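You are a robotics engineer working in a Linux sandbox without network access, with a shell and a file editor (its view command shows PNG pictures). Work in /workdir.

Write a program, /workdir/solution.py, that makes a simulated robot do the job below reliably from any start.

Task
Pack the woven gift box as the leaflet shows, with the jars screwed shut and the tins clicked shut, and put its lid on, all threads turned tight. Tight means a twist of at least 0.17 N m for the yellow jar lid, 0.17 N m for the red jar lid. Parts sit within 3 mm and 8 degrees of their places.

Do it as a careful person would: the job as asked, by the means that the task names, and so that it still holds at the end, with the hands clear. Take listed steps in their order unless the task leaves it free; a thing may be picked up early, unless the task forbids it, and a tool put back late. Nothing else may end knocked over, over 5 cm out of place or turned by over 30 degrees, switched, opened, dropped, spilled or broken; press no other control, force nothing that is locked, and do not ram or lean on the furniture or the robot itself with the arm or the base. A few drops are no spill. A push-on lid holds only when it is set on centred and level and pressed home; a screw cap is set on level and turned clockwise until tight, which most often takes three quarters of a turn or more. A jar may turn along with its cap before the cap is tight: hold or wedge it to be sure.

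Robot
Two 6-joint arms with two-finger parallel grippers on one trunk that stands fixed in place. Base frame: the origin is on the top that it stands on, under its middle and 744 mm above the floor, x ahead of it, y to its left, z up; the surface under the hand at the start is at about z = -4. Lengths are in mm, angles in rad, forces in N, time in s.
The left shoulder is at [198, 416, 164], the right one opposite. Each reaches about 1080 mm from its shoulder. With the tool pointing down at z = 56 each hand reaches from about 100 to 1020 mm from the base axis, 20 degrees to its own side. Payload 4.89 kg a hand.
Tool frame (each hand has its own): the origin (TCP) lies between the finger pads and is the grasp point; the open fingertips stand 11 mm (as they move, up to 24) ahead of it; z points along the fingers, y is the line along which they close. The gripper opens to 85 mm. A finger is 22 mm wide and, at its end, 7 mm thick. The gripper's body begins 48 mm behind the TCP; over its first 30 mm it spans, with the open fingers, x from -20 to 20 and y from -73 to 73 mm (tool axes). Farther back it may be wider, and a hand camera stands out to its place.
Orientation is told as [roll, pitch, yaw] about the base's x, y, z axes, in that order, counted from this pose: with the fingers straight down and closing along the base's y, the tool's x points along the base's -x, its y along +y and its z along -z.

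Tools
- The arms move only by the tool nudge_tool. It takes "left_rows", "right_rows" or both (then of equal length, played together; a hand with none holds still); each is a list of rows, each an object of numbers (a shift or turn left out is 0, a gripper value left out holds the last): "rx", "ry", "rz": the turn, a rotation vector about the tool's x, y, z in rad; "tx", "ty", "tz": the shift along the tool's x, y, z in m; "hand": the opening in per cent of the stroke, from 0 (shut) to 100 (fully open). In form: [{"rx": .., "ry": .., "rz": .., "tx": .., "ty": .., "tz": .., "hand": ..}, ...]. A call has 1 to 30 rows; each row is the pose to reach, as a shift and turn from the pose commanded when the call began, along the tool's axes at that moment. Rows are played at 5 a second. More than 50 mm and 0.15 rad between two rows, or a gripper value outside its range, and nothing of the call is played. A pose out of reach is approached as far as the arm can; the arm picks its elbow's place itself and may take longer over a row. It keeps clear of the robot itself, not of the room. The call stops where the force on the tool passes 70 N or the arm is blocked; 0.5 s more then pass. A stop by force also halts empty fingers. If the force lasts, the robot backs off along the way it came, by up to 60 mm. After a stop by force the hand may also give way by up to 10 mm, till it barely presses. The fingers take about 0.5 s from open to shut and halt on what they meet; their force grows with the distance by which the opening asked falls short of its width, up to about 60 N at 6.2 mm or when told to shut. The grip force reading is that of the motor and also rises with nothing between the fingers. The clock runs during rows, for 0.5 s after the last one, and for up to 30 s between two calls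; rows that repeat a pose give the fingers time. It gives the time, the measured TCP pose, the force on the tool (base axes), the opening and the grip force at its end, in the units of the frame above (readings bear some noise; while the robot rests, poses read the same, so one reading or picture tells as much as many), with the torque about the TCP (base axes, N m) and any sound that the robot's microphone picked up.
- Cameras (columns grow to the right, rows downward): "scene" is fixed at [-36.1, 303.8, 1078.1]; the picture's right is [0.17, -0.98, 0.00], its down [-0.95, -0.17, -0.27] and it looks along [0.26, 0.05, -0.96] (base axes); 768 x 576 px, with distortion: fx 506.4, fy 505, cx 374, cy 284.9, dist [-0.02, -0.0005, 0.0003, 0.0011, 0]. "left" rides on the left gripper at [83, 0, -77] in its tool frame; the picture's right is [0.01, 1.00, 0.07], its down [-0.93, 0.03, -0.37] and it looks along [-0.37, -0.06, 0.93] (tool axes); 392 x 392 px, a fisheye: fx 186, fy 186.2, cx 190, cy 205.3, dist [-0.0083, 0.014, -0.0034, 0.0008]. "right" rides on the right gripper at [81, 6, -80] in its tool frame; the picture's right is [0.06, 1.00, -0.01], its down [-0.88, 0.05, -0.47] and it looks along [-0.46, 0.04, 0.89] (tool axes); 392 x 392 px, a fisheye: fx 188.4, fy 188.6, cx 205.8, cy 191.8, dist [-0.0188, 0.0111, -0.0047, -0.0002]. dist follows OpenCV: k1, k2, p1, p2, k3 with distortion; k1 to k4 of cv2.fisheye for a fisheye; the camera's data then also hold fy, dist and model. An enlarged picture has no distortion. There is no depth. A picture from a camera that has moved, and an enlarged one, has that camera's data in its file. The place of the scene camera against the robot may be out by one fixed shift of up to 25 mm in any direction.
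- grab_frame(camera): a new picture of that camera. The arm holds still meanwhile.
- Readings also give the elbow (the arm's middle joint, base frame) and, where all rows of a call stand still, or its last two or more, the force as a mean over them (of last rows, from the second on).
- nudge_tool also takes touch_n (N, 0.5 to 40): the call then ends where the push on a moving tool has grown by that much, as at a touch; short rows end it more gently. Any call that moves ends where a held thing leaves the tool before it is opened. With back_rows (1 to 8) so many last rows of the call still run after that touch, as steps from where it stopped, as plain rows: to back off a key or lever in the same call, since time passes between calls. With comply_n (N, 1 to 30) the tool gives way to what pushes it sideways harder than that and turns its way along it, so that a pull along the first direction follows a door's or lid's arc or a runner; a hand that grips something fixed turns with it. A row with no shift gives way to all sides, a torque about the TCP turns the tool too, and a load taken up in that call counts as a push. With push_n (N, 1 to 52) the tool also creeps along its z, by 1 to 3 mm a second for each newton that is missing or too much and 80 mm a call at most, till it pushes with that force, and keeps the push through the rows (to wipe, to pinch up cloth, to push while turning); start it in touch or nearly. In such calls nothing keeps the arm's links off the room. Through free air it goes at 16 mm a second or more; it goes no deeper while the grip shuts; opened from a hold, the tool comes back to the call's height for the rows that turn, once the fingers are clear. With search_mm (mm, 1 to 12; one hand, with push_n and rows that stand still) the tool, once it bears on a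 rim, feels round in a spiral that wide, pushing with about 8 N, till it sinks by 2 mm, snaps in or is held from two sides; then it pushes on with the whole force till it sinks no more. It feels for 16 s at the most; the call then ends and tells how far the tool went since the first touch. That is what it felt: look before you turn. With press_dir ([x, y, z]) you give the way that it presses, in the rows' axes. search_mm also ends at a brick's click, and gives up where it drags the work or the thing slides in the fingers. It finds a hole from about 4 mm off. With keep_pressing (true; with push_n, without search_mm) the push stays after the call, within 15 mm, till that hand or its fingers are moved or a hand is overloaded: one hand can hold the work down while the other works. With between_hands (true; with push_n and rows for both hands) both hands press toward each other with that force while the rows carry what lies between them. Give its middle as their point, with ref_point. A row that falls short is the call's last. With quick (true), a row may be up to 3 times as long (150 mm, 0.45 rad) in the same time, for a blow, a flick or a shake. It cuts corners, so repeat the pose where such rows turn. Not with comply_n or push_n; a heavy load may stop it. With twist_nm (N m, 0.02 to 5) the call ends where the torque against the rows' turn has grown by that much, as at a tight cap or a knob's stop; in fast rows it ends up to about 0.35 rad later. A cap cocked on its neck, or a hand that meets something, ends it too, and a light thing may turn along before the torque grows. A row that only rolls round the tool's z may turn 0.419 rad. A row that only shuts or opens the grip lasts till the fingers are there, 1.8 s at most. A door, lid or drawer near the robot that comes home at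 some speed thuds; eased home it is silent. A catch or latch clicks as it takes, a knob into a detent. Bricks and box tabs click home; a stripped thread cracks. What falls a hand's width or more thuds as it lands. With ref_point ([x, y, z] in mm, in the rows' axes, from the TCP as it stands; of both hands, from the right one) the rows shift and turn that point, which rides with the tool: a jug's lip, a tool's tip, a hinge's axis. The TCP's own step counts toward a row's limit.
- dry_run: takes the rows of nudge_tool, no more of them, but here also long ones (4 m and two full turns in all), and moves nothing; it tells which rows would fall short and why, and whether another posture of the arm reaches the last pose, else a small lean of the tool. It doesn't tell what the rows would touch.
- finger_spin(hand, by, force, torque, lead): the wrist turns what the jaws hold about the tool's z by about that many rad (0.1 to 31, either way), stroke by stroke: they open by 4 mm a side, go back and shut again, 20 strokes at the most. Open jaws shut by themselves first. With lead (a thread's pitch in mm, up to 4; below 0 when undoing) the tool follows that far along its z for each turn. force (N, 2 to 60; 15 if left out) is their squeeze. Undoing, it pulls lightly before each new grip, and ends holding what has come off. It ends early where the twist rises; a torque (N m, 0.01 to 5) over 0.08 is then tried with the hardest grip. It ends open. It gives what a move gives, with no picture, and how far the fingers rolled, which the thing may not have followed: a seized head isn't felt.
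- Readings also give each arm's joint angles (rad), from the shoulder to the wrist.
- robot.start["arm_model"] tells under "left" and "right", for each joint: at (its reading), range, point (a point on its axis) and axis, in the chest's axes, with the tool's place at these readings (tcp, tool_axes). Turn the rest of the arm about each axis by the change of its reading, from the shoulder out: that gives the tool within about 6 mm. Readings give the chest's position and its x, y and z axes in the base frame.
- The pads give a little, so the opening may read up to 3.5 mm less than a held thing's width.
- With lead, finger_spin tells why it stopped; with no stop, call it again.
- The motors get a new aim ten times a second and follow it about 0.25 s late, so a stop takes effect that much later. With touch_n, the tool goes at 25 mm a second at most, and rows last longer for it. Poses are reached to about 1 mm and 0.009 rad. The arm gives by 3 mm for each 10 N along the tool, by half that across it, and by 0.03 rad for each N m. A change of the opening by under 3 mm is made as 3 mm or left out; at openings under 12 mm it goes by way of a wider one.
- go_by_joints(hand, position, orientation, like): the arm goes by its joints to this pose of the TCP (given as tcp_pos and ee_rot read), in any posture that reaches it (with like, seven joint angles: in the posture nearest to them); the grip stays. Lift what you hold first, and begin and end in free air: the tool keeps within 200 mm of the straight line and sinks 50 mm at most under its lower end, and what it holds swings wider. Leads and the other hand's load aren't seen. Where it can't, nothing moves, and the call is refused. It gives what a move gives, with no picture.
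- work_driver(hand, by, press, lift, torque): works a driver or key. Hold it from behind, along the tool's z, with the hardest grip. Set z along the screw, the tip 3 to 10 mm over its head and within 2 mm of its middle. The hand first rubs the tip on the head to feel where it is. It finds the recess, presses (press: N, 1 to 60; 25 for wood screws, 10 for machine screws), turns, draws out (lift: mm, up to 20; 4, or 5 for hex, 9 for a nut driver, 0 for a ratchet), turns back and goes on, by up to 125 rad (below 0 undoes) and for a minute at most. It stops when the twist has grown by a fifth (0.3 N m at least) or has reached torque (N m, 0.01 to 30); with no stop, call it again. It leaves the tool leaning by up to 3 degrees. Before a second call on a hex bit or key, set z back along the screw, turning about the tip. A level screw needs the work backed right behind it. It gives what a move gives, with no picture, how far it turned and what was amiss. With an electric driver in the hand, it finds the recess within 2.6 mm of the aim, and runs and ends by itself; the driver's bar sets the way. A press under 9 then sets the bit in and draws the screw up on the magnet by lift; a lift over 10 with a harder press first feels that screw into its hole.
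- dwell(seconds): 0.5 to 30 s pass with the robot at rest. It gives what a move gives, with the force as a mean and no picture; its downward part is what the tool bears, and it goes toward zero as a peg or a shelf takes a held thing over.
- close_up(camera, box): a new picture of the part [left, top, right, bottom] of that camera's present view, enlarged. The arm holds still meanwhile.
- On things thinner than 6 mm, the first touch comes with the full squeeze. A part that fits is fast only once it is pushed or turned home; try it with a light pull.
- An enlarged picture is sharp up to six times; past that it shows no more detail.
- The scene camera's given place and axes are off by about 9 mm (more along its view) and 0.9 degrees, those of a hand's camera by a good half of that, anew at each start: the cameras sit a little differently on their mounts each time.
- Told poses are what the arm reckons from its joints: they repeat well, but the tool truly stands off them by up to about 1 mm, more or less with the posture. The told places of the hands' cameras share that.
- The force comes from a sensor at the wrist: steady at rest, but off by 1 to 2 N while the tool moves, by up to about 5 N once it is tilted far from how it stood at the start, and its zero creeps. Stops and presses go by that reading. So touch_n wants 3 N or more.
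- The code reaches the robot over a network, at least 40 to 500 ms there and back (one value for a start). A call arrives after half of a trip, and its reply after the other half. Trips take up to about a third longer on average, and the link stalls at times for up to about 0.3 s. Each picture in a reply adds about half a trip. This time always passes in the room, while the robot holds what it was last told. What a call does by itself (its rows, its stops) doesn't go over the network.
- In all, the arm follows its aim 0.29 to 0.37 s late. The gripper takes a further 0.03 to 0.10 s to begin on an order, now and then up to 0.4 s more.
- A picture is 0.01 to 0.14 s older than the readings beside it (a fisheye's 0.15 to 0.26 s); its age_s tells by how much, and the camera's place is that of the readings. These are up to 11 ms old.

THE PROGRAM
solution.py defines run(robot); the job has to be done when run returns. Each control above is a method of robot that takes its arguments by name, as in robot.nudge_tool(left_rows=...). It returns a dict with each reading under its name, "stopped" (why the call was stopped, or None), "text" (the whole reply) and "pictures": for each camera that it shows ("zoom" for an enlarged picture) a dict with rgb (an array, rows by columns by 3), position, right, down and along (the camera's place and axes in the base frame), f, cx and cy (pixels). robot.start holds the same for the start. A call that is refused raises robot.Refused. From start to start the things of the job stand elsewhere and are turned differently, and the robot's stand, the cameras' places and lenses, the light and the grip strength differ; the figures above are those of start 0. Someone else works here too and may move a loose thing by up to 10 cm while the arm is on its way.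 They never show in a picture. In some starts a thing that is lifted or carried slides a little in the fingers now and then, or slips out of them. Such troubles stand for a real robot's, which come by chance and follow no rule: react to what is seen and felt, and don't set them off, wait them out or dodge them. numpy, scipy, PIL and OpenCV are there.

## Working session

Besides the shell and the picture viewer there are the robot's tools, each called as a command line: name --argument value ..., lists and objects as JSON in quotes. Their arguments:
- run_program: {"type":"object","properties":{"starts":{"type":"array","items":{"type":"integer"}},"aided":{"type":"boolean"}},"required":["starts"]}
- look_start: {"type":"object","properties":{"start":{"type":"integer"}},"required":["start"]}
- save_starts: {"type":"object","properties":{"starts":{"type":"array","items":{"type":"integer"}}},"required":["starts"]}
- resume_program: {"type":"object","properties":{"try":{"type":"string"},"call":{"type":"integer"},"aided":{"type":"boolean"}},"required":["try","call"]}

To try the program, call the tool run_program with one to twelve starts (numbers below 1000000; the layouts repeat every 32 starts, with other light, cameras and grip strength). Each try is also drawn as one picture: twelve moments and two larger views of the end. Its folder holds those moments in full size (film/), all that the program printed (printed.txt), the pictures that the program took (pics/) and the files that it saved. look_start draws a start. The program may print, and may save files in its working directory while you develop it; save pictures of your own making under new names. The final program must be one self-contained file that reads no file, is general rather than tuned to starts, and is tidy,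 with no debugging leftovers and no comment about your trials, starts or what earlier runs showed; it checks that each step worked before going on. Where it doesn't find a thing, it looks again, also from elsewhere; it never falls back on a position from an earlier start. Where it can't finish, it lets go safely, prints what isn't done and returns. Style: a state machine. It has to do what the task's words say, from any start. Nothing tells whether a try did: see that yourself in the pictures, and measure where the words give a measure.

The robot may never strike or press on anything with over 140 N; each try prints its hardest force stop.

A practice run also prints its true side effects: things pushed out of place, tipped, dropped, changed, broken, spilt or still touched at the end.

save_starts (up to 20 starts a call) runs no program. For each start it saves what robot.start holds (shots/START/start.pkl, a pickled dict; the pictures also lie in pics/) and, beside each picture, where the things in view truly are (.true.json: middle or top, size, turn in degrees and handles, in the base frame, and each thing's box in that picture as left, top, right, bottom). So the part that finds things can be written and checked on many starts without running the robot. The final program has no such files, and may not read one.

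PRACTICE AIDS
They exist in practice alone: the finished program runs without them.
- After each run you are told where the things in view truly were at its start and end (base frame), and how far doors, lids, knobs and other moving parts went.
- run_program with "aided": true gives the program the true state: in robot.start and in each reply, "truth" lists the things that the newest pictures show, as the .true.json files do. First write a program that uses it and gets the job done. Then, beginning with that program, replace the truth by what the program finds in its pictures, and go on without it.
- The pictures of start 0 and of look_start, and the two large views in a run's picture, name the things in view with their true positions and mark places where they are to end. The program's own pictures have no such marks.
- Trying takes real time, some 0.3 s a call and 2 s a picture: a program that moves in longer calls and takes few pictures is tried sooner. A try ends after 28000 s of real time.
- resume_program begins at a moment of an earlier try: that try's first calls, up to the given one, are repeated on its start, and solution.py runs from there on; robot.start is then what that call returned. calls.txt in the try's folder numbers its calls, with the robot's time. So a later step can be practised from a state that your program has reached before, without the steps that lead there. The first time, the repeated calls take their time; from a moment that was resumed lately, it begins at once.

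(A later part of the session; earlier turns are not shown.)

```bash
cd /workdir && ls dev dev/src dev/exp && wc -l dev/src/*.py
```

```text
dev:
build.sh
cal0.py
cal1.py
cal2.py
d1.py
d2.py
d3.py
d4.py
d5.py
d6.py
d7.py
d8.py
d9.py
ed.py
exp
g0.py
g1.py
h1.py
hv.py
k1.py
k2.py
k3.py
k4.py
kin0.py
layouts.py
lg.sh
lib.py
meas.py
mont.py
push.py
reach.py
slides.py
src
src_020
sum.sh
t1.py
t2.py
t3.py
tile.py

dev/exp:
base0.py
e1.py
e2.py
e3.py
e4.py
e5.py
e5b.py
e5c.py
e5d.py
e5e.py
e5f.py
e5g.py
e5h.py
e6.py
e7.py
e8.py
h.py

dev/src:
10_head.py
20_arms.py
30_camera.py
40_edges.py
50_things.py
60_finder.py
70_bench.py
80_grasps.py
85_hold.py
90_packer.py
   149 dev/src/10_head.py
   515 dev/src/20_arms.py
   197 dev/src/30_camera.py
   148 dev/src/40_edges.py
   207 dev/src/50_things.py
   112 dev/src/60_finder.py
   254 dev/src/70_bench.py
   154 dev/src/80_grasps.py
   213 dev/src/85_hold.py
   294 dev/src/90_packer.py
  2243 total
```

```bash
cd /workdir && cat dev/src/10_head.py dev/src/20_arms.py
```

```text
"""Packs the woven gift box as its leaflet shows.

Lengths are in mm, angles in rad, forces in N, all in the base frame unless said otherwise.
"""
import itertools
from collections import Counter, namedtuple
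from dataclasses import dataclass, field, replace
from enum import Enum, auto
from functools import cached_property, partial

import cv2
import numpy as np
from scipy import ndimage
from scipy.optimize import least_squares, linear_sum_assignment
from scipy.sparse import coo_matrix
from scipy.sparse.csgraph import connected_components
from scipy.spatial.transform import Rotation


class Setback(Exception):
    """A step did not work out; it may be tried again."""


class Slipped(Setback):
    """The held thing has left the fingers."""


class Askew(Setback):
    """The held thing has to be set down and taken anew."""


class Missing(Setback):
    """A thing is not where it was last seen."""

    def __init__(self, thing, sign="is not where it was last seen"):
        super().__init__(f"the {thing.name} {sign}")
        self.thing = thing


# ---------------------------------------------------------------- geometry

UP = np.array([0.0, 0.0, 1.0])
FINGERS_DOWN = np.diag([-1.0, 1.0, -1.0])


def norm(v):
    return np.linalg.norm(v, axis=-1)


def unit(v):
    return v / (norm(v)[..., None] + 1e-12)


def wrap(angle, period=2 * np.pi):
    return (angle + period / 2) % period - period / 2


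def heading(yaw):
    return np.stack([np.cos(yaw), np.sin(yaw), np.zeros_like(yaw)], -1)


def turn(rotvec):
    return Rotation.from_rotvec(rotvec).as_matrix()


def turn_vector(matrix):
    return Rotation.from_matrix(matrix).as_rotvec()


def at_height(point, z):
    return np.array([point[0], point[1], z], float)


class Pose(namedtuple("Pose", "pos rot")):
    """A place and three axes."""

    @staticmethod
    def down(pos, yaw, lean=0.0):
        """The tool pointing down, its fingertips swung ahead by lean."""
        return Pose(np.array(pos, float), turn(UP * yaw) @ turn([0, -lean, 0]) @ FINGERS_DOWN)

    @staticmethod
    def upright(pos, yaw=0.0):
        return Pose(np.array(pos, float), turn(UP * yaw))

    @staticmethod
    def tipped(pos, yaw, tips):
        """A thing that has been tipped over toward yaw so many times."""
        return Pose(np.array(pos, float), turn(UP * yaw) @ turn([0, tips * np.pi / 2, 0]))

    def __matmul__(self, inner):
        return Pose(self.to_base(inner.pos), self.rot @ inner.rot)

    def inverse(self):
        return Pose(-self.pos @ self.rot, self.rot.T)

    def shifted(self, shift):
        return Pose(self.pos + shift, self.rot)

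    def at_height(self, z):
        return Pose(at_height(self.pos, z), self.rot)

    def turned(self, yaw):
        return Pose(self.pos, turn(UP * yaw) @ self.rot)

    def to_base(self, points):
        return self.pos + np.asarray(points) @ self.rot.T

    def to_local(self, points):
        return (np.asarray(points) - self.pos) @ self.rot

    def ahead(self, distance):
        return self.shifted(distance * self.rot[:, 2])

    def apart(self, other):
        """The distance to another pose, with a turn counted as at the rim of the gripper."""
        return norm(self.pos - other.pos) + 50 * norm(turn_vector(self.rot.T @ other.rot))

    @property
    def tips(self):
        """0 for a thing that stands, 1 for one on its side, 2 for one upside down."""
        return 1 - round(self.rot[2, 2])

    def at_rest(self):
        """The nearest pose in which a thing rests on level ground."""
        ahead = self.rot @ turn([0, -self.tips * np.pi / 2, 0])[:, 0]
        return Pose.tipped(self.pos, np.arctan2(ahead[1], ahead[0]), self.tips)

    @property
    def lean(self):
        """The angle between the z axis and the vertical."""
        return np.arccos(min(abs(self.rot[2, 2]), 1.0))

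    @property
    def bearing(self):
        """Where the x axis points, seen from above."""
        return np.arctan2(self.rot[1, 0], self.rot[0, 0])

    def split(self):
        """The tool's orientation as a yaw followed by a lean about a level axis."""
        x, y, z, w = Rotation.from_matrix(self.rot @ FINGERS_DOWN).as_quat()
        yaw = wrap(2 * np.arctan2(z, w))
        return yaw, turn_vector(turn(-UP * yaw) @ self.rot @ FINGERS_DOWN)

    @property
    def yaw(self):
        return self.split()[0]


# ---------------------------------------------------------------- the arms' shape

SHOULDER_HEIGHT, UPPER_ARM, FOREARM = 164.0, 425.0, 392.0
WRIST_ASIDE, WRIST_AHEAD, TOOL_LENGTH = 134.0, 100.0, 242.0
JOINT_LOW = np.array([-2.92, -1.60, 0.22, -1.10, 0.25, -3.00])
JOINT_HIGH = np.array([2.92, 1.90, 2.82, 4.70, 2.90, 3.00])
STROKE = 85.0
WRIST_GIVE = 3.0e-4           # rad for each N that the tool pushes down
NO_LOAD = np.zeros((0, 4))
LINK_RADII = np.array([66.0, 66.0, 50.0, 64.0, 44.0, 44.0, 44.0, 43.0])
LINK_BALLS = (4, 5, 11, 4, 12, 6, 5, 7)
TRUNK = (np.array([[0, 0, 0], [50, 0, 96], [-3, 0, 100]], float),
         np.array([[0, 0, 20], [-85, 0, 90], [-230, 0, 1000]], float),
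         np.array([54.0, 34.0, 26.0]))


def tip_ahead(opening):
    """How far the fingertips stand ahead of the TCP at this opening."""
    return np.sqrt(57.0 ** 2 - (opening / 2 - 6) ** 2) - 33.0


def hand_balls(opening):
    """Balls (x, y, z, radius in the tool frame) that cover the gripper and its camera."""
    tip, half = tip_ahead(opening), opening / 2
    finger = [(x, half + 3.5, tip - back, 4.5) for x in (-7, 0, 7) for back in (4, 14, 28)]
    finger += [(x, half + 8, tip - back, 6.5) for x in (-3, 3) for back in (12, 22, 32)]
    finger += [(0, half + 11, tip - 50, 14), (0, half + 22, tip - 54, 14),
               (0, 33 + 0.6 * half, tip - 76, 17), (0, 46 + 0.3 * half, tip - 96, 17),
               (0, 12, -68, 22), (-43, 7, -93, 18), (-43, 7, -113, 18)]
    balls = np.array(finger, float)
    return np.vstack([balls, balls * [1, -1, 1, 1], [(80, 0, -98, 27), (52, 0, -118, 14)]])


def capsule_gaps(balls, starts, ends, radii):
    """The gap between each ball and each capsule; leading axes broadcast."""
    axis = (ends - starts)[..., None, :, :]
    rel = balls[..., :, None, :3] - starts[..., None, :, :]
    along = np.clip((rel * axis).sum(-1) / (axis * axis).sum(-1), 0, 1)
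    return norm(rel - along[..., None] * axis) - radii - balls[..., :, None, 3]


@dataclass
class Block:
    """An obstacle: a box with these half sizes, or an upright cylinder."""
    pose: Pose
    half: np.ndarray
    round: bool = False

    @staticmethod
    def standing(centre, yaw, half_x, half_y, top, round=False):
        pose = Pose(at_height(centre, top - 500), turn(UP * yaw))
        return Block(pose, np.array([half_x, half_y, 500.0]), round)

    def gaps(self, balls):
        local = np.abs(self.pose.to_local(balls[..., :3]))
        if self.round:
            out = np.stack([norm(local[..., :2]), local[..., 2]], -1) - self.half[1:]
        else:
            out = local - self.half
        return norm(np.maximum(out, 0)) + np.minimum(out.max(-1), 0) - balls[..., 3]


class Arm:
    """One arm: its last readings, the pose it was told to hold, and its kinematics."""

    def __init__(self, side, start):
        self.side = side
        self.mirror = 1.0 if side == "right" else -1.0
        self.base = np.array([60.0, -420.0 * self.mirror, 0.0])
        self.read(start)
        self.aim = self.pose
        self.aim_samples = [1, 1]
        self.load = NO_LOAD
        self.barred = []          # poses that it has failed to get to

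    def read(self, reply):
        side = self.side
        rot = Rotation.from_euler("xyz", reply[side + "_ee_rot"]).as_matrix() @ FINGERS_DOWN
        self.pose = Pose(np.array(reply[side + "_tcp_pos"], float), rot)
        self.joints = np.delete(reply[side + "_joint angles"], 2)
        self.opening = reply[side + "_grip_width"]
        self.squeeze = reply[side + "_gripper_force"]
        self.force = np.array(reply.get(side + "_mean force", reply[side + "_contact_force"]))
        self.torque = np.array(reply[side + "_ft_torque"])

    def solve(self, pos, rot):
        """The joint angles, elbow up, for poses; nan where they are out of reach."""
        flip = np.array([1.0, self.mirror, 1.0])
        tool_x, tool_z = rot[..., 0] * flip, rot[..., 2] * flip
        wrist = (pos - self.base) * flip - TOOL_LENGTH * tool_z - SHOULDER_HEIGHT * UP
        with np.errstate(invalid="ignore"):
            swing = (np.arctan2(wrist[..., 1], wrist[..., 0])
                     - np.arcsin(WRIST_ASIDE / norm(wrist[..., :2])))
            ahead, aside = heading(swing), heading(swing + np.pi / 2)
            bend = np.arccos((tool_z * aside).sum(-1))
            pitch = np.arctan2(-(tool_z * ahead).sum(-1), -tool_z[..., 2])
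            out = (wrist * ahead).sum(-1) - WRIST_AHEAD * np.cos(pitch)
            rise = wrist[..., 2] + WRIST_AHEAD * np.sin(pitch)
            elbow = np.arccos((out ** 2 + rise ** 2 - UPPER_ARM ** 2 - FOREARM ** 2)
                              / (2 * UPPER_ARM * FOREARM))
        shoulder = np.arctan2(out, rise) - np.arctan2(FOREARM * np.sin(elbow),
                                                      UPPER_ARM + FOREARM * np.cos(elbow))
        back = np.sin(pitch)[..., None] * UP - np.cos(pitch)[..., None] * ahead
        roll = np.arctan2((tool_x * np.cross(tool_z, back)).sum(-1), (tool_x * back).sum(-1))
        joints = np.stack([wrap(swing), shoulder, elbow, shoulder + elbow - pitch, bend, roll], -1)
        within = ((joints >= JOINT_LOW) & (joints <= JOINT_HIGH)).all(-1)
        return np.where(within[..., None], joints, np.nan)

    def links(self, joints):
        """The ends of the capsules that cover the arm, from its foot to the gripper's body."""
        swing, shoulder, elbow, wrist, bend = (joints[..., i, None] for i in range(5))
        ahead = heading(self.mirror * swing[..., 0])
        aside = heading(self.mirror * (swing[..., 0] + np.pi / 2))

        def tipped(angle):
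            return np.sin(angle) * ahead + np.cos(angle) * UP

        pitch = shoulder + elbow - wrist
        outward = tipped(pitch + np.pi / 2)
        tool_z = np.cos(bend) * aside - np.sin(bend) * tipped(pitch)
        foot = np.broadcast_to(self.base, ahead.shape)
        top = foot + SHOULDER_HEIGHT * UP
        knee = top + UPPER_ARM * tipped(shoulder)
        first = knee + FOREARM * tipped(shoulder + elbow)
        second = first + WRIST_ASIDE * aside
        third = second + WRIST_AHEAD * outward
        starts = [foot, top, top + 138 * aside, knee + 152 * aside, knee + 7 * aside,
                  first - 12 * aside, second - 18 * outward, third - 18 * tool_z]
        ends = [top + 10 * UP, top + 152 * aside, knee + 138 * aside, knee + 7 * aside,
                first + 7 * aside, second, third, third + 125 * tool_z]
        return np.stack(starts, -2), np.stack(ends, -2)

    def link_balls(self, joints, first=0):
        """Balls that cover the links from the given one outward."""
        starts, ends = self.links(joints)
        link = np.repeat(np.arange(len(LINK_BALLS)), LINK_BALLS)
        share = np.concatenate([np.linspace(0, 1, n) for n in LINK_BALLS])[link >= first, None]
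        link = link[link >= first]
        centres = starts[..., link, :] * (1 - share) + ends[..., link, :] * share
        radii = np.broadcast_to(LINK_RADII[link, None], centres.shape[:-1] + (1,))
        return np.concatenate([centres, radii], -1)

    def polar(self, pose):
        """A pose as the arm's swing, its reach, the height and the tool's yaw against the arm."""
        rel = (pose.pos - self.base) * [1, self.mirror, 1]
        reach = np.sqrt(max(rel[0] ** 2 + rel[1] ** 2 - WRIST_ASIDE ** 2, 1.0))
        swing = wrap(np.arctan2(rel[1], rel[0]) - np.arctan2(WRIST_ASIDE, reach))
        return np.array([swing, reach, rel[2], wrap(pose.yaw - self.mirror * swing)])

    def polar_point(self, swing, reach, height):
        rel = np.asarray(reach)[..., None] * heading(swing) + WRIST_ASIDE * heading(swing + np.pi / 2)
        return self.base + rel * [1, self.mirror, 1] + np.asarray(height)[..., None] * UP


def placed_balls(balls, pos, rot):
    """Balls of the tool frame in the base frame, for one pose or many."""
    centres = pos[..., None, :] + np.einsum("...ij,mj->...mi", rot, balls[:, :3])
    return np.concatenate([centres, np.broadcast_to(balls[:, 3:], centres.shape[:-1] + (1,))], -1)


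def stacked(poses):
    return np.array([p.pos for p in poses]), np.array([p.rot for p in poses])


def eased(steps):
    """Shares of a way that start and end slowly, none longer than 1 / steps."""
    count = int(np.ceil(steps)) + (2 if steps > 0.4 else 1)
    lengths = np.minimum(1.0, 0.5 * np.minimum(np.arange(1, count + 1), np.arange(count, 0, -1)))
    return np.cumsum(lengths) / lengths.sum()


def straight(start, goal, step=44.0):
    """Poses along the straight way to goal."""
    shift, spin = goal.pos - start.pos, turn_vector(goal.rot @ start.rot.T)
    return [Pose(start.pos + share * shift, turn(share * spin) @ start.rot)
            for share in eased(max(norm(shift) / step, norm(spin) / 0.13))]


def swept(arm, start, goal, summit, bulge=0.0):
    """Poses along a way that swings round the arm's foot, at least this high and further out by bulge."""
    a, b = arm.polar(start), arm.polar(goal)
    for polar, pose in ((a, start), (b, goal)):
        roll = np.nan_to_num(arm.solve(*pose)[5], nan=-arm.mirror * polar[3])
        polar[3] = wrap(polar[3] + arm.mirror * roll) - arm.mirror * roll
    leans = start.split()[1], goal.split()[1]
    misses = start.pos - arm.polar_point(*a[:3]), goal.pos - arm.polar_point(*b[:3])

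    def poses(share):
        s = share[:, None]
        swing, reach, height, yaw = (a + s * (b - a)).T
        arch = np.sin(np.pi * share)
        height = height + np.maximum(summit - height, 0) * np.minimum(1, 1.5 * arch)
        pos = arm.polar_point(swing, reach + bulge * arch, height)
        rot = (turn((yaw + arm.mirror * swing)[:, None] * UP)
               @ turn(leans[0] + s * (leans[1] - leans[0])) @ FINGERS_DOWN)
        return pos + misses[0] + s * (misses[1] - misses[0]), rot

    fine = np.linspace(0, 1, 60)
    pos, rot = poses(fine)
    spins = norm(turn_vector(rot[1:] @ rot[:-1].transpose(0, 2, 1)))
    cost = np.r_[0, np.cumsum(np.maximum(norm(np.diff(pos, axis=0)) / 44, spins / 0.13) + 1e-6)]
    return [Pose(*p) for p in zip(*poses(np.interp(eased(cost[-1]) * cost[-1], cost, fine)))]


# ---------------------------------------------------------------- moving

CRUISE = 260.0                    # a height over whatever else may stand about
CLOSEST, ROOMY = 8.0, 50.0        # gaps between the two arms
PARKS = [(swing, reach, height)
         for reach, height in ((400.0, 330.0), (330.0, 430.0))
         for swing in (-0.4, -0.9, -1.4, -1.9, -2.4, -2.85, 0.0)]


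class Rig:
    """Moves the two arms, clear of each other and of the obstacles that it is told of."""

    def __init__(self, robot):
        self.robot = robot
< truncated lines 368-372 >
...   def other(self, arm):
        return self.arms[arm is self.arms[0]]

    def call(self, control, **arguments):
        try:
            reply = getattr(self.robot, control)(**arguments)
        except self.robot.Refused as refusal:
            raise Setback(f"{control} was refused: {refusal}") from refusal
        if "left_tcp_pos" in reply:
            for arm in self.arms:
                arm.read(reply)
        if reply.get("heard"):
            self.sounds.append(str(reply["heard"]))
        return reply

    def heard(self, *words):
        return any(word in sound for sound in self.sounds for word in words)

    # -- clearance

    def each_gap(self, arm, poses, opening=None, load=None, ignore=()):
        """For each pose the gaps to the arm itself and to each obstacle; -inf out of reach."""
        pos, rot = stacked(poses)
        joints = arm.solve(pos, rot)
        reached = ~np.isnan(joints[:, 0])
        blocks = self.obstacles(ignore)
        gaps = np.full((len(poses), 3 + len(blocks)), -np.inf)
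        if not reached.any():
            return gaps
        joints = joints[reached]
        tool = np.vstack([hand_balls(arm.opening if opening is None else opening),
                          arm.load if load is None else load])
        hand = placed_balls(tool, pos[reached], rot[reached])
        balls = np.concatenate([hand, arm.link_balls(joints, 2)], 1)
        starts, ends = arm.links(joints)
        wrist = np.concatenate([hand, arm.link_balls(joints, 5)], 1)
        found = [capsule_gaps(balls, *TRUNK).min((1, 2)),
                 capsule_gaps(wrist, starts[:, :3], ends[:, :3], LINK_RADII[:3]).min((1, 2)) - 8,
                 capsule_gaps(hand, starts[:, 4:5], ends[:, 4:5], LINK_RADII[4:5]).min((1, 2)) - 8]
        gaps[reached] = np.stack(found + [block.gaps(balls).min(1) for block in blocks], 1)
        return gaps

    def own_gaps(self, arm, poses, **how):
        return self.each_gap(arm, poses, **how).min(1)

    def strain(self, arm, poses, least=0.0, **how):
        """How cramped each pose is: near 0 with room all round, inf where it cannot be taken."""
        gaps = self.each_gap(arm, poses, **how)
        gaps[:, :3] = (gaps[:, :3] - 6) / 2
        free = (gaps[:, :3].min(1) > 0) & (gaps[:, 3:].min(1) > least)
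        pos, rot = stacked(poses)
        joints = arm.solve(pos, rot)
        spare = np.nan_to_num(np.minimum(joints - JOINT_LOW, JOINT_HIGH - joints))
        wrist = np.concatenate([placed_balls(hand_balls(0.0), pos, rot), arm.link_balls(joints, 5)], 1)
        to_other = (norm((wrist[..., :3] - self.other(arm).base)[..., :2]) - wrist[..., 3]).min(1)
        strain = (np.exp(-np.maximum(gaps, -20) / 6).sum(1) + np.exp(-spare / 0.1).sum(1)
                  + np.exp((150 - to_other) / 35))
        for barred in arm.barred:
            strain += (np.exp(-norm(pos - barred.pos) / 60)
                       + [3 * np.exp(-barred.apart(pose) / 40) for pose in poses])
        return np.where(free, strain, np.inf)

    def can_make_way(self, arm, poses):
        """Whether the other arm can wait somewhere while this one takes these poses."""
        return any(self.mutual_gaps(arm, poses, park).min() > CLOSEST + 4
                   for park in [None] + self.parks(self.other(arm)))

    def mutual_gaps(self, arm, poses, other_pose=None):
        """For each pose the gap to the other arm, as it stands or at the given pose."""
        other = self.other(arm)
        other_joints = other.joints if other_pose is None else other.solve(*other_pose)
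        other_hand = placed_balls(np.vstack([hand_balls(other.opening), other.load]),
                                  *(other_pose or other.pose))
        pos, rot = stacked(poses)
        balls = np.concatenate([placed_balls(np.vstack([hand_balls(arm.opening), arm.load]), pos, rot),
                                arm.link_balls(arm.solve(pos, rot), 1)], 1)
        links = capsule_gaps(balls, *other.links(other_joints), LINK_RADII).min((1, 2))
        hands = norm(balls[..., None, :3] - other_hand[:, :3]) - balls[..., None, 3] - other_hand[:, 3]
        return np.nan_to_num(np.minimum(links, hands.min((1, 2))) - 8, nan=-np.inf)

    def gaps(self, arm, poses, other_pose=None, **how):
        return np.minimum(self.own_gaps(arm, poses, **how), self.mutual_gaps(arm, poses, other_pose) - CLOSEST)

    def parks(self, arm):
        """Poses in which an idle arm may wait, the nearest first."""
        here = arm.polar(arm.pose)[0]
        order = sorted(PARKS, key=lambda park: abs(park[0] - here) + park[2] / 200)
        return [Pose.down(arm.polar_point(*park), arm.mirror * park[0]) for park in order]

    def plan(self, arm, goal, height, other_pose=None):
        """A way to goal that swings over at this height or more; None if there is none."""
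        start = arm.aim
        ends = self.gaps(arm, [start, goal], other_pose)
        if ends[1] < -25:
            return None
        best, room = (-np.inf, None), min(15.0 + 5 * len(arm.barred), 35)
        for rise, bulge in itertools.product((0, 30, 60, 110, 190), (0, 70, -70, 160)):
            first, last = (end.at_height(max(end.pos[2], min(start.pos[2], goal.pos[2]) + rise))
                           for end in (start, goal))
            way = ((straight(start, first) if first.pos[2] > start.pos[2] else [])
                   + swept(arm, first, last, height, bulge)
                   + (straight(last, goal) if last.pos[2] > goal.pos[2] else []))
            places, gaps = stacked(way)[0][:, :2], self.gaps(arm, way, other_pose)
            wanted = np.minimum.reduce([np.full(len(way), room)] + [
                max(gap, -300) - 3 + 0.05 * norm(places - end.pos[:2]) for gap, end in zip(ends, (start, goal))])
            spare = (gaps - wanted).min()
            if spare >= 0:
                return way
            if spare > best[0] and (gaps > np.minimum(wanted, 2)).all():
                best = (spare, way)
        return best[1]

    def plan_both(self, arm, goal, height, then):
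        """A way for the other arm to make room, which may be empty, and then one to goal; or None."""
        other = self.other(arm)
        options = [(min(self.mutual_gaps(arm, [goal, *then], park).min(), ROOMY), park)
                   for park in [None] + self.parks(other)]
        for gap, park in sorted(options, key=lambda option: -np.round(option[0] / 5)):
            if gap < CLOSEST or park and self.mutual_gaps(arm, [arm.aim], park)[0] < CLOSEST:
                continue
            way = self.plan(arm, goal, height, park)
            aside = self.plan(other, park, CRUISE) if way and park else []
            if way and aside is not None:
                return aside, way
        return None

    # -- motion

    def follow(self, arm, poses, opening=None, rest=0, **options):
        """Plays poses as rows. Returns why that was stopped, or None."""
        poses = list(poses) + [poses[-1]] * rest
        while poses:
            part, poses, start = poses[:30], poses[30:], arm.aim
            rows = []
            for pose in part:
                values = np.r_[start.to_local(pose.pos) / 1000, turn_vector(start.rot.T @ pose.rot)]
                rows.append(dict(zip(("tx", "ty", "tz", "rx", "ry", "rz"), values.tolist())))
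                if opening is not None:
                    rows[-1]["hand"] = float(np.clip(100 * opening / STROKE, 0, 100))
            stopped = self.call("nudge_tool", **{arm.side + "_rows": rows}, **options)["stopped"]
            if stopped:
                self.forget_aim(arm)
                if "left the tool" not in stopped:
                    return stopped
                if len(arm.load):
                    raise Slipped("it slipped out of the fingers")
                poses = part[np.argmin([pose.apart(arm.aim) for pose in part]):] + poses
            elif "push_n" in options:
                crept = part[-1].to_local(arm.pose.pos - 0.4 * arm.force)[2]
                arm.aim = part[-1].ahead(crept)
            else:
                self.update_aim(arm, start, part[-1])
                if norm(arm.pose.pos - part[-1].pos) > 8:
                    return "the rows fell short"
        return None

    @staticmethod
    def forget_aim(arm):
        """Takes the commanded pose anew from the readings and from how the arm gives."""
        give = arm.pose.rot @ ((arm.force @ arm.pose.rot) * [0.15, 0.15, 0.3])
        arm.aim = arm.pose.shifted(-give if norm(arm.force) > 3 else 0.0)
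        arm.aim_samples = [1, 1]

    @staticmethod
    def update_aim(arm, start, goal):
        """Readings scatter round the commanded pose, so their running mean tells it best."""
        shift, spin = norm(goal.pos - start.pos), norm(turn_vector(start.rot.T @ goal.rot))
        misses = [arm.pose.pos - goal.pos, turn_vector(arm.pose.rot @ goal.rot.T)]
        if shift > 120:
            arm.aim_samples[0] = min(arm.aim_samples[0], 2)
        for i, (moved, scatter) in enumerate(((shift > 1.5, 1.3), (spin > 0.02, 0.014))):
            if norm(arm.force) > 6:
                misses[i] = np.zeros(3)
            elif np.abs(misses[i]).max() > scatter:
                arm.aim_samples[i] = 1
            elif moved:
                arm.aim_samples[i] = min(arm.aim_samples[i] + 1, 12)
                misses[i] /= arm.aim_samples[i]
            else:
                misses[i] = np.zeros(3)
        arm.aim = Pose(goal.pos + misses[0], turn(misses[1]) @ goal.rot)

    def arrive(self, arm, way, **how):
        """Follows a way through free air and checks that its end was reached."""
        stopped = self.follow(arm, way, **how)
        miss = turn_vector(arm.pose.rot @ way[-1].rot.T)
        if stopped or norm(arm.pose.pos - way[-1].pos) > 6 or norm(miss) > 0.04:
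            arm.barred.append(way[-1])
            raise Setback(f"the {arm.side} arm fell short of {np.round(way[-1].pos)} ({stopped})")

    def move(self, arm, goal, step=44.0, **how):
        self.arrive(arm, straight(arm.aim, goal, step), **how)

    def travel(self, arm, goal, height, then=(), **how):
        """Goes to goal over the things on the table, with room for the poses that are to follow."""
        other = self.other(arm)
        if np.isnan(arm.solve(*goal)[0]):
            raise Setback(f"the {arm.side} arm does not reach {np.round(goal.pos)}")
        ways = self.plan_both(arm, goal, height, then)
        for remedy, moved in ((self.edge_away, arm), (self.edge_away, other), (self.withdraw, arm)):
            if not ways:
                remedy(moved)
                ways = self.plan_both(arm, goal, min(height, goal.pos[2]), then)
        if not ways:
            arm.barred.append(goal)
            raise Setback(f"the {arm.side} arm has no free way to {np.round(goal.pos)}")
        if ways[0]:
            self.arrive(other, ways[0])
        self.arrive(arm, ways[1], **how)

    def edge_away(self, arm):
        """Works an arm out of a tight spot, each step the one that gains the most room."""
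        steps = [(18 * unit(np.array(shift)), 0.1 * spin)
                 for *shift, spin in itertools.product((0, 1, -1), repeat=4)]
        way = [arm.aim]
        for _ in range(14):
            options = [way[-1].shifted(shift).turned(spin) for shift, spin in steps]
            gaps = self.gaps(arm, options)
            if gaps[0] > ROOMY or gaps.max() < gaps[0] + 1:
                break
            way.append(options[gaps.argmax()])
        self.arrive(arm, way)

    def withdraw(self, arm):
        """Takes an arm back to its own side, so that the other one is free to move."""
        way = next(filter(None, (self.plan(arm, park, arm.aim.pos[2]) for park in self.parks(arm))), None)
        if way:
            self.arrive(arm, way)

    def feel(self, arm, goal, force, step=3.0):
        """Creeps toward goal; True if something was touched on the way."""
        return self.follow(arm, straight(arm.aim, goal, step), touch_n=force) is not None

    def bear(self, arm, line, forces):
        """Pushes down with each force in turn. That bends the wrist, so it is steered back onto line."""
        ahead = heading(arm.mirror * arm.joints[0])
        for force in forces:
            bend = WRIST_GIVE * (force - arm.force[2])
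            bent = Pose(arm.pose.pos + bend * TOOL_LENGTH * ahead,
                        turn(bend * np.cross(ahead, UP)) @ arm.pose.rot)
            miss = bent.inverse() @ line
            goal = arm.aim @ Pose(miss.pos * [1, 1, 0], turn(turn_vector(miss.rot) * [1, 1, 0]))
            stopped = self.follow(arm, straight(arm.aim, goal, 1.0), rest=4, push_n=force)
            if stopped or line.to_local(arm.pose.pos)[2] > 20:
                raise Setback(f"the push did not take ({stopped})")

    def ease_off(self, arm):
        """Takes the load off a tool that pushes, without moving it."""
        self.follow(arm, straight(arm.aim, arm.pose, 4.0), rest=1)

    def wrist_room(self, arm, tool, way, ignore):
        """How far the hand can turn from this pose: 1 counter-clockwise, -1 clockwise."""
        angles = np.arange(0, 6.3, 0.1)
        poses = [tool.turned(way * angle) for angle in angles]
        free = self.gaps(arm, poses, load=NO_LOAD, ignore=ignore) > 10
        return angles[max(np.argmin(free) - 1, 0)]

    def twist(self, arm, forces, limit, angle, pace):
        """Bears down and turns clockwise until the twist reaches limit; returns the twist felt."""
        felt, count = 0.0, int(angle / pace) + 1
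        self.bear(arm, arm.pose, forces)
        for part in np.array_split(np.full(count, angle / count), count // 27 + 1):
            rows = [arm.aim @ Pose.upright([0, 0, 0], turned) for turned in np.cumsum(part)]
            stopped = self.follow(arm, rows, rest=2, push_n=forces[-1], twist_nm=limit)
            if stopped and "torque" in stopped:
                return limit
            if stopped:
                raise Setback(f"the turn was stopped ({stopped})")
            felt = max(felt, arm.torque[2])
        self.ease_off(arm)
        return felt

    def grip(self, arm, opening):
        self.follow(arm, [arm.aim], opening=opening, rest=2)

    def unfold(self, arm):
        """Brings an arm that stands in another posture into the one that is planned with."""
        if np.abs(arm.solve(*arm.pose) - arm.joints).max() < 0.1:
            return
        for park in self.parks(arm):
            orientation = Rotation.from_matrix(park.rot @ FINGERS_DOWN).as_euler("xyz")
            try:
                self.call("go_by_joints", hand=arm.side, position=park.pos.tolist(),
                          orientation=orientation.tolist(),
                          like=np.insert(arm.solve(*park), 2, 0.0).tolist())
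            except Setback:
                continue
            self.forget_aim(arm)
            if np.abs(arm.solve(*arm.pose) - arm.joints).max() < 0.1:
                return
        raise Setback(f"the {arm.side} arm cannot be brought into its working posture")
```

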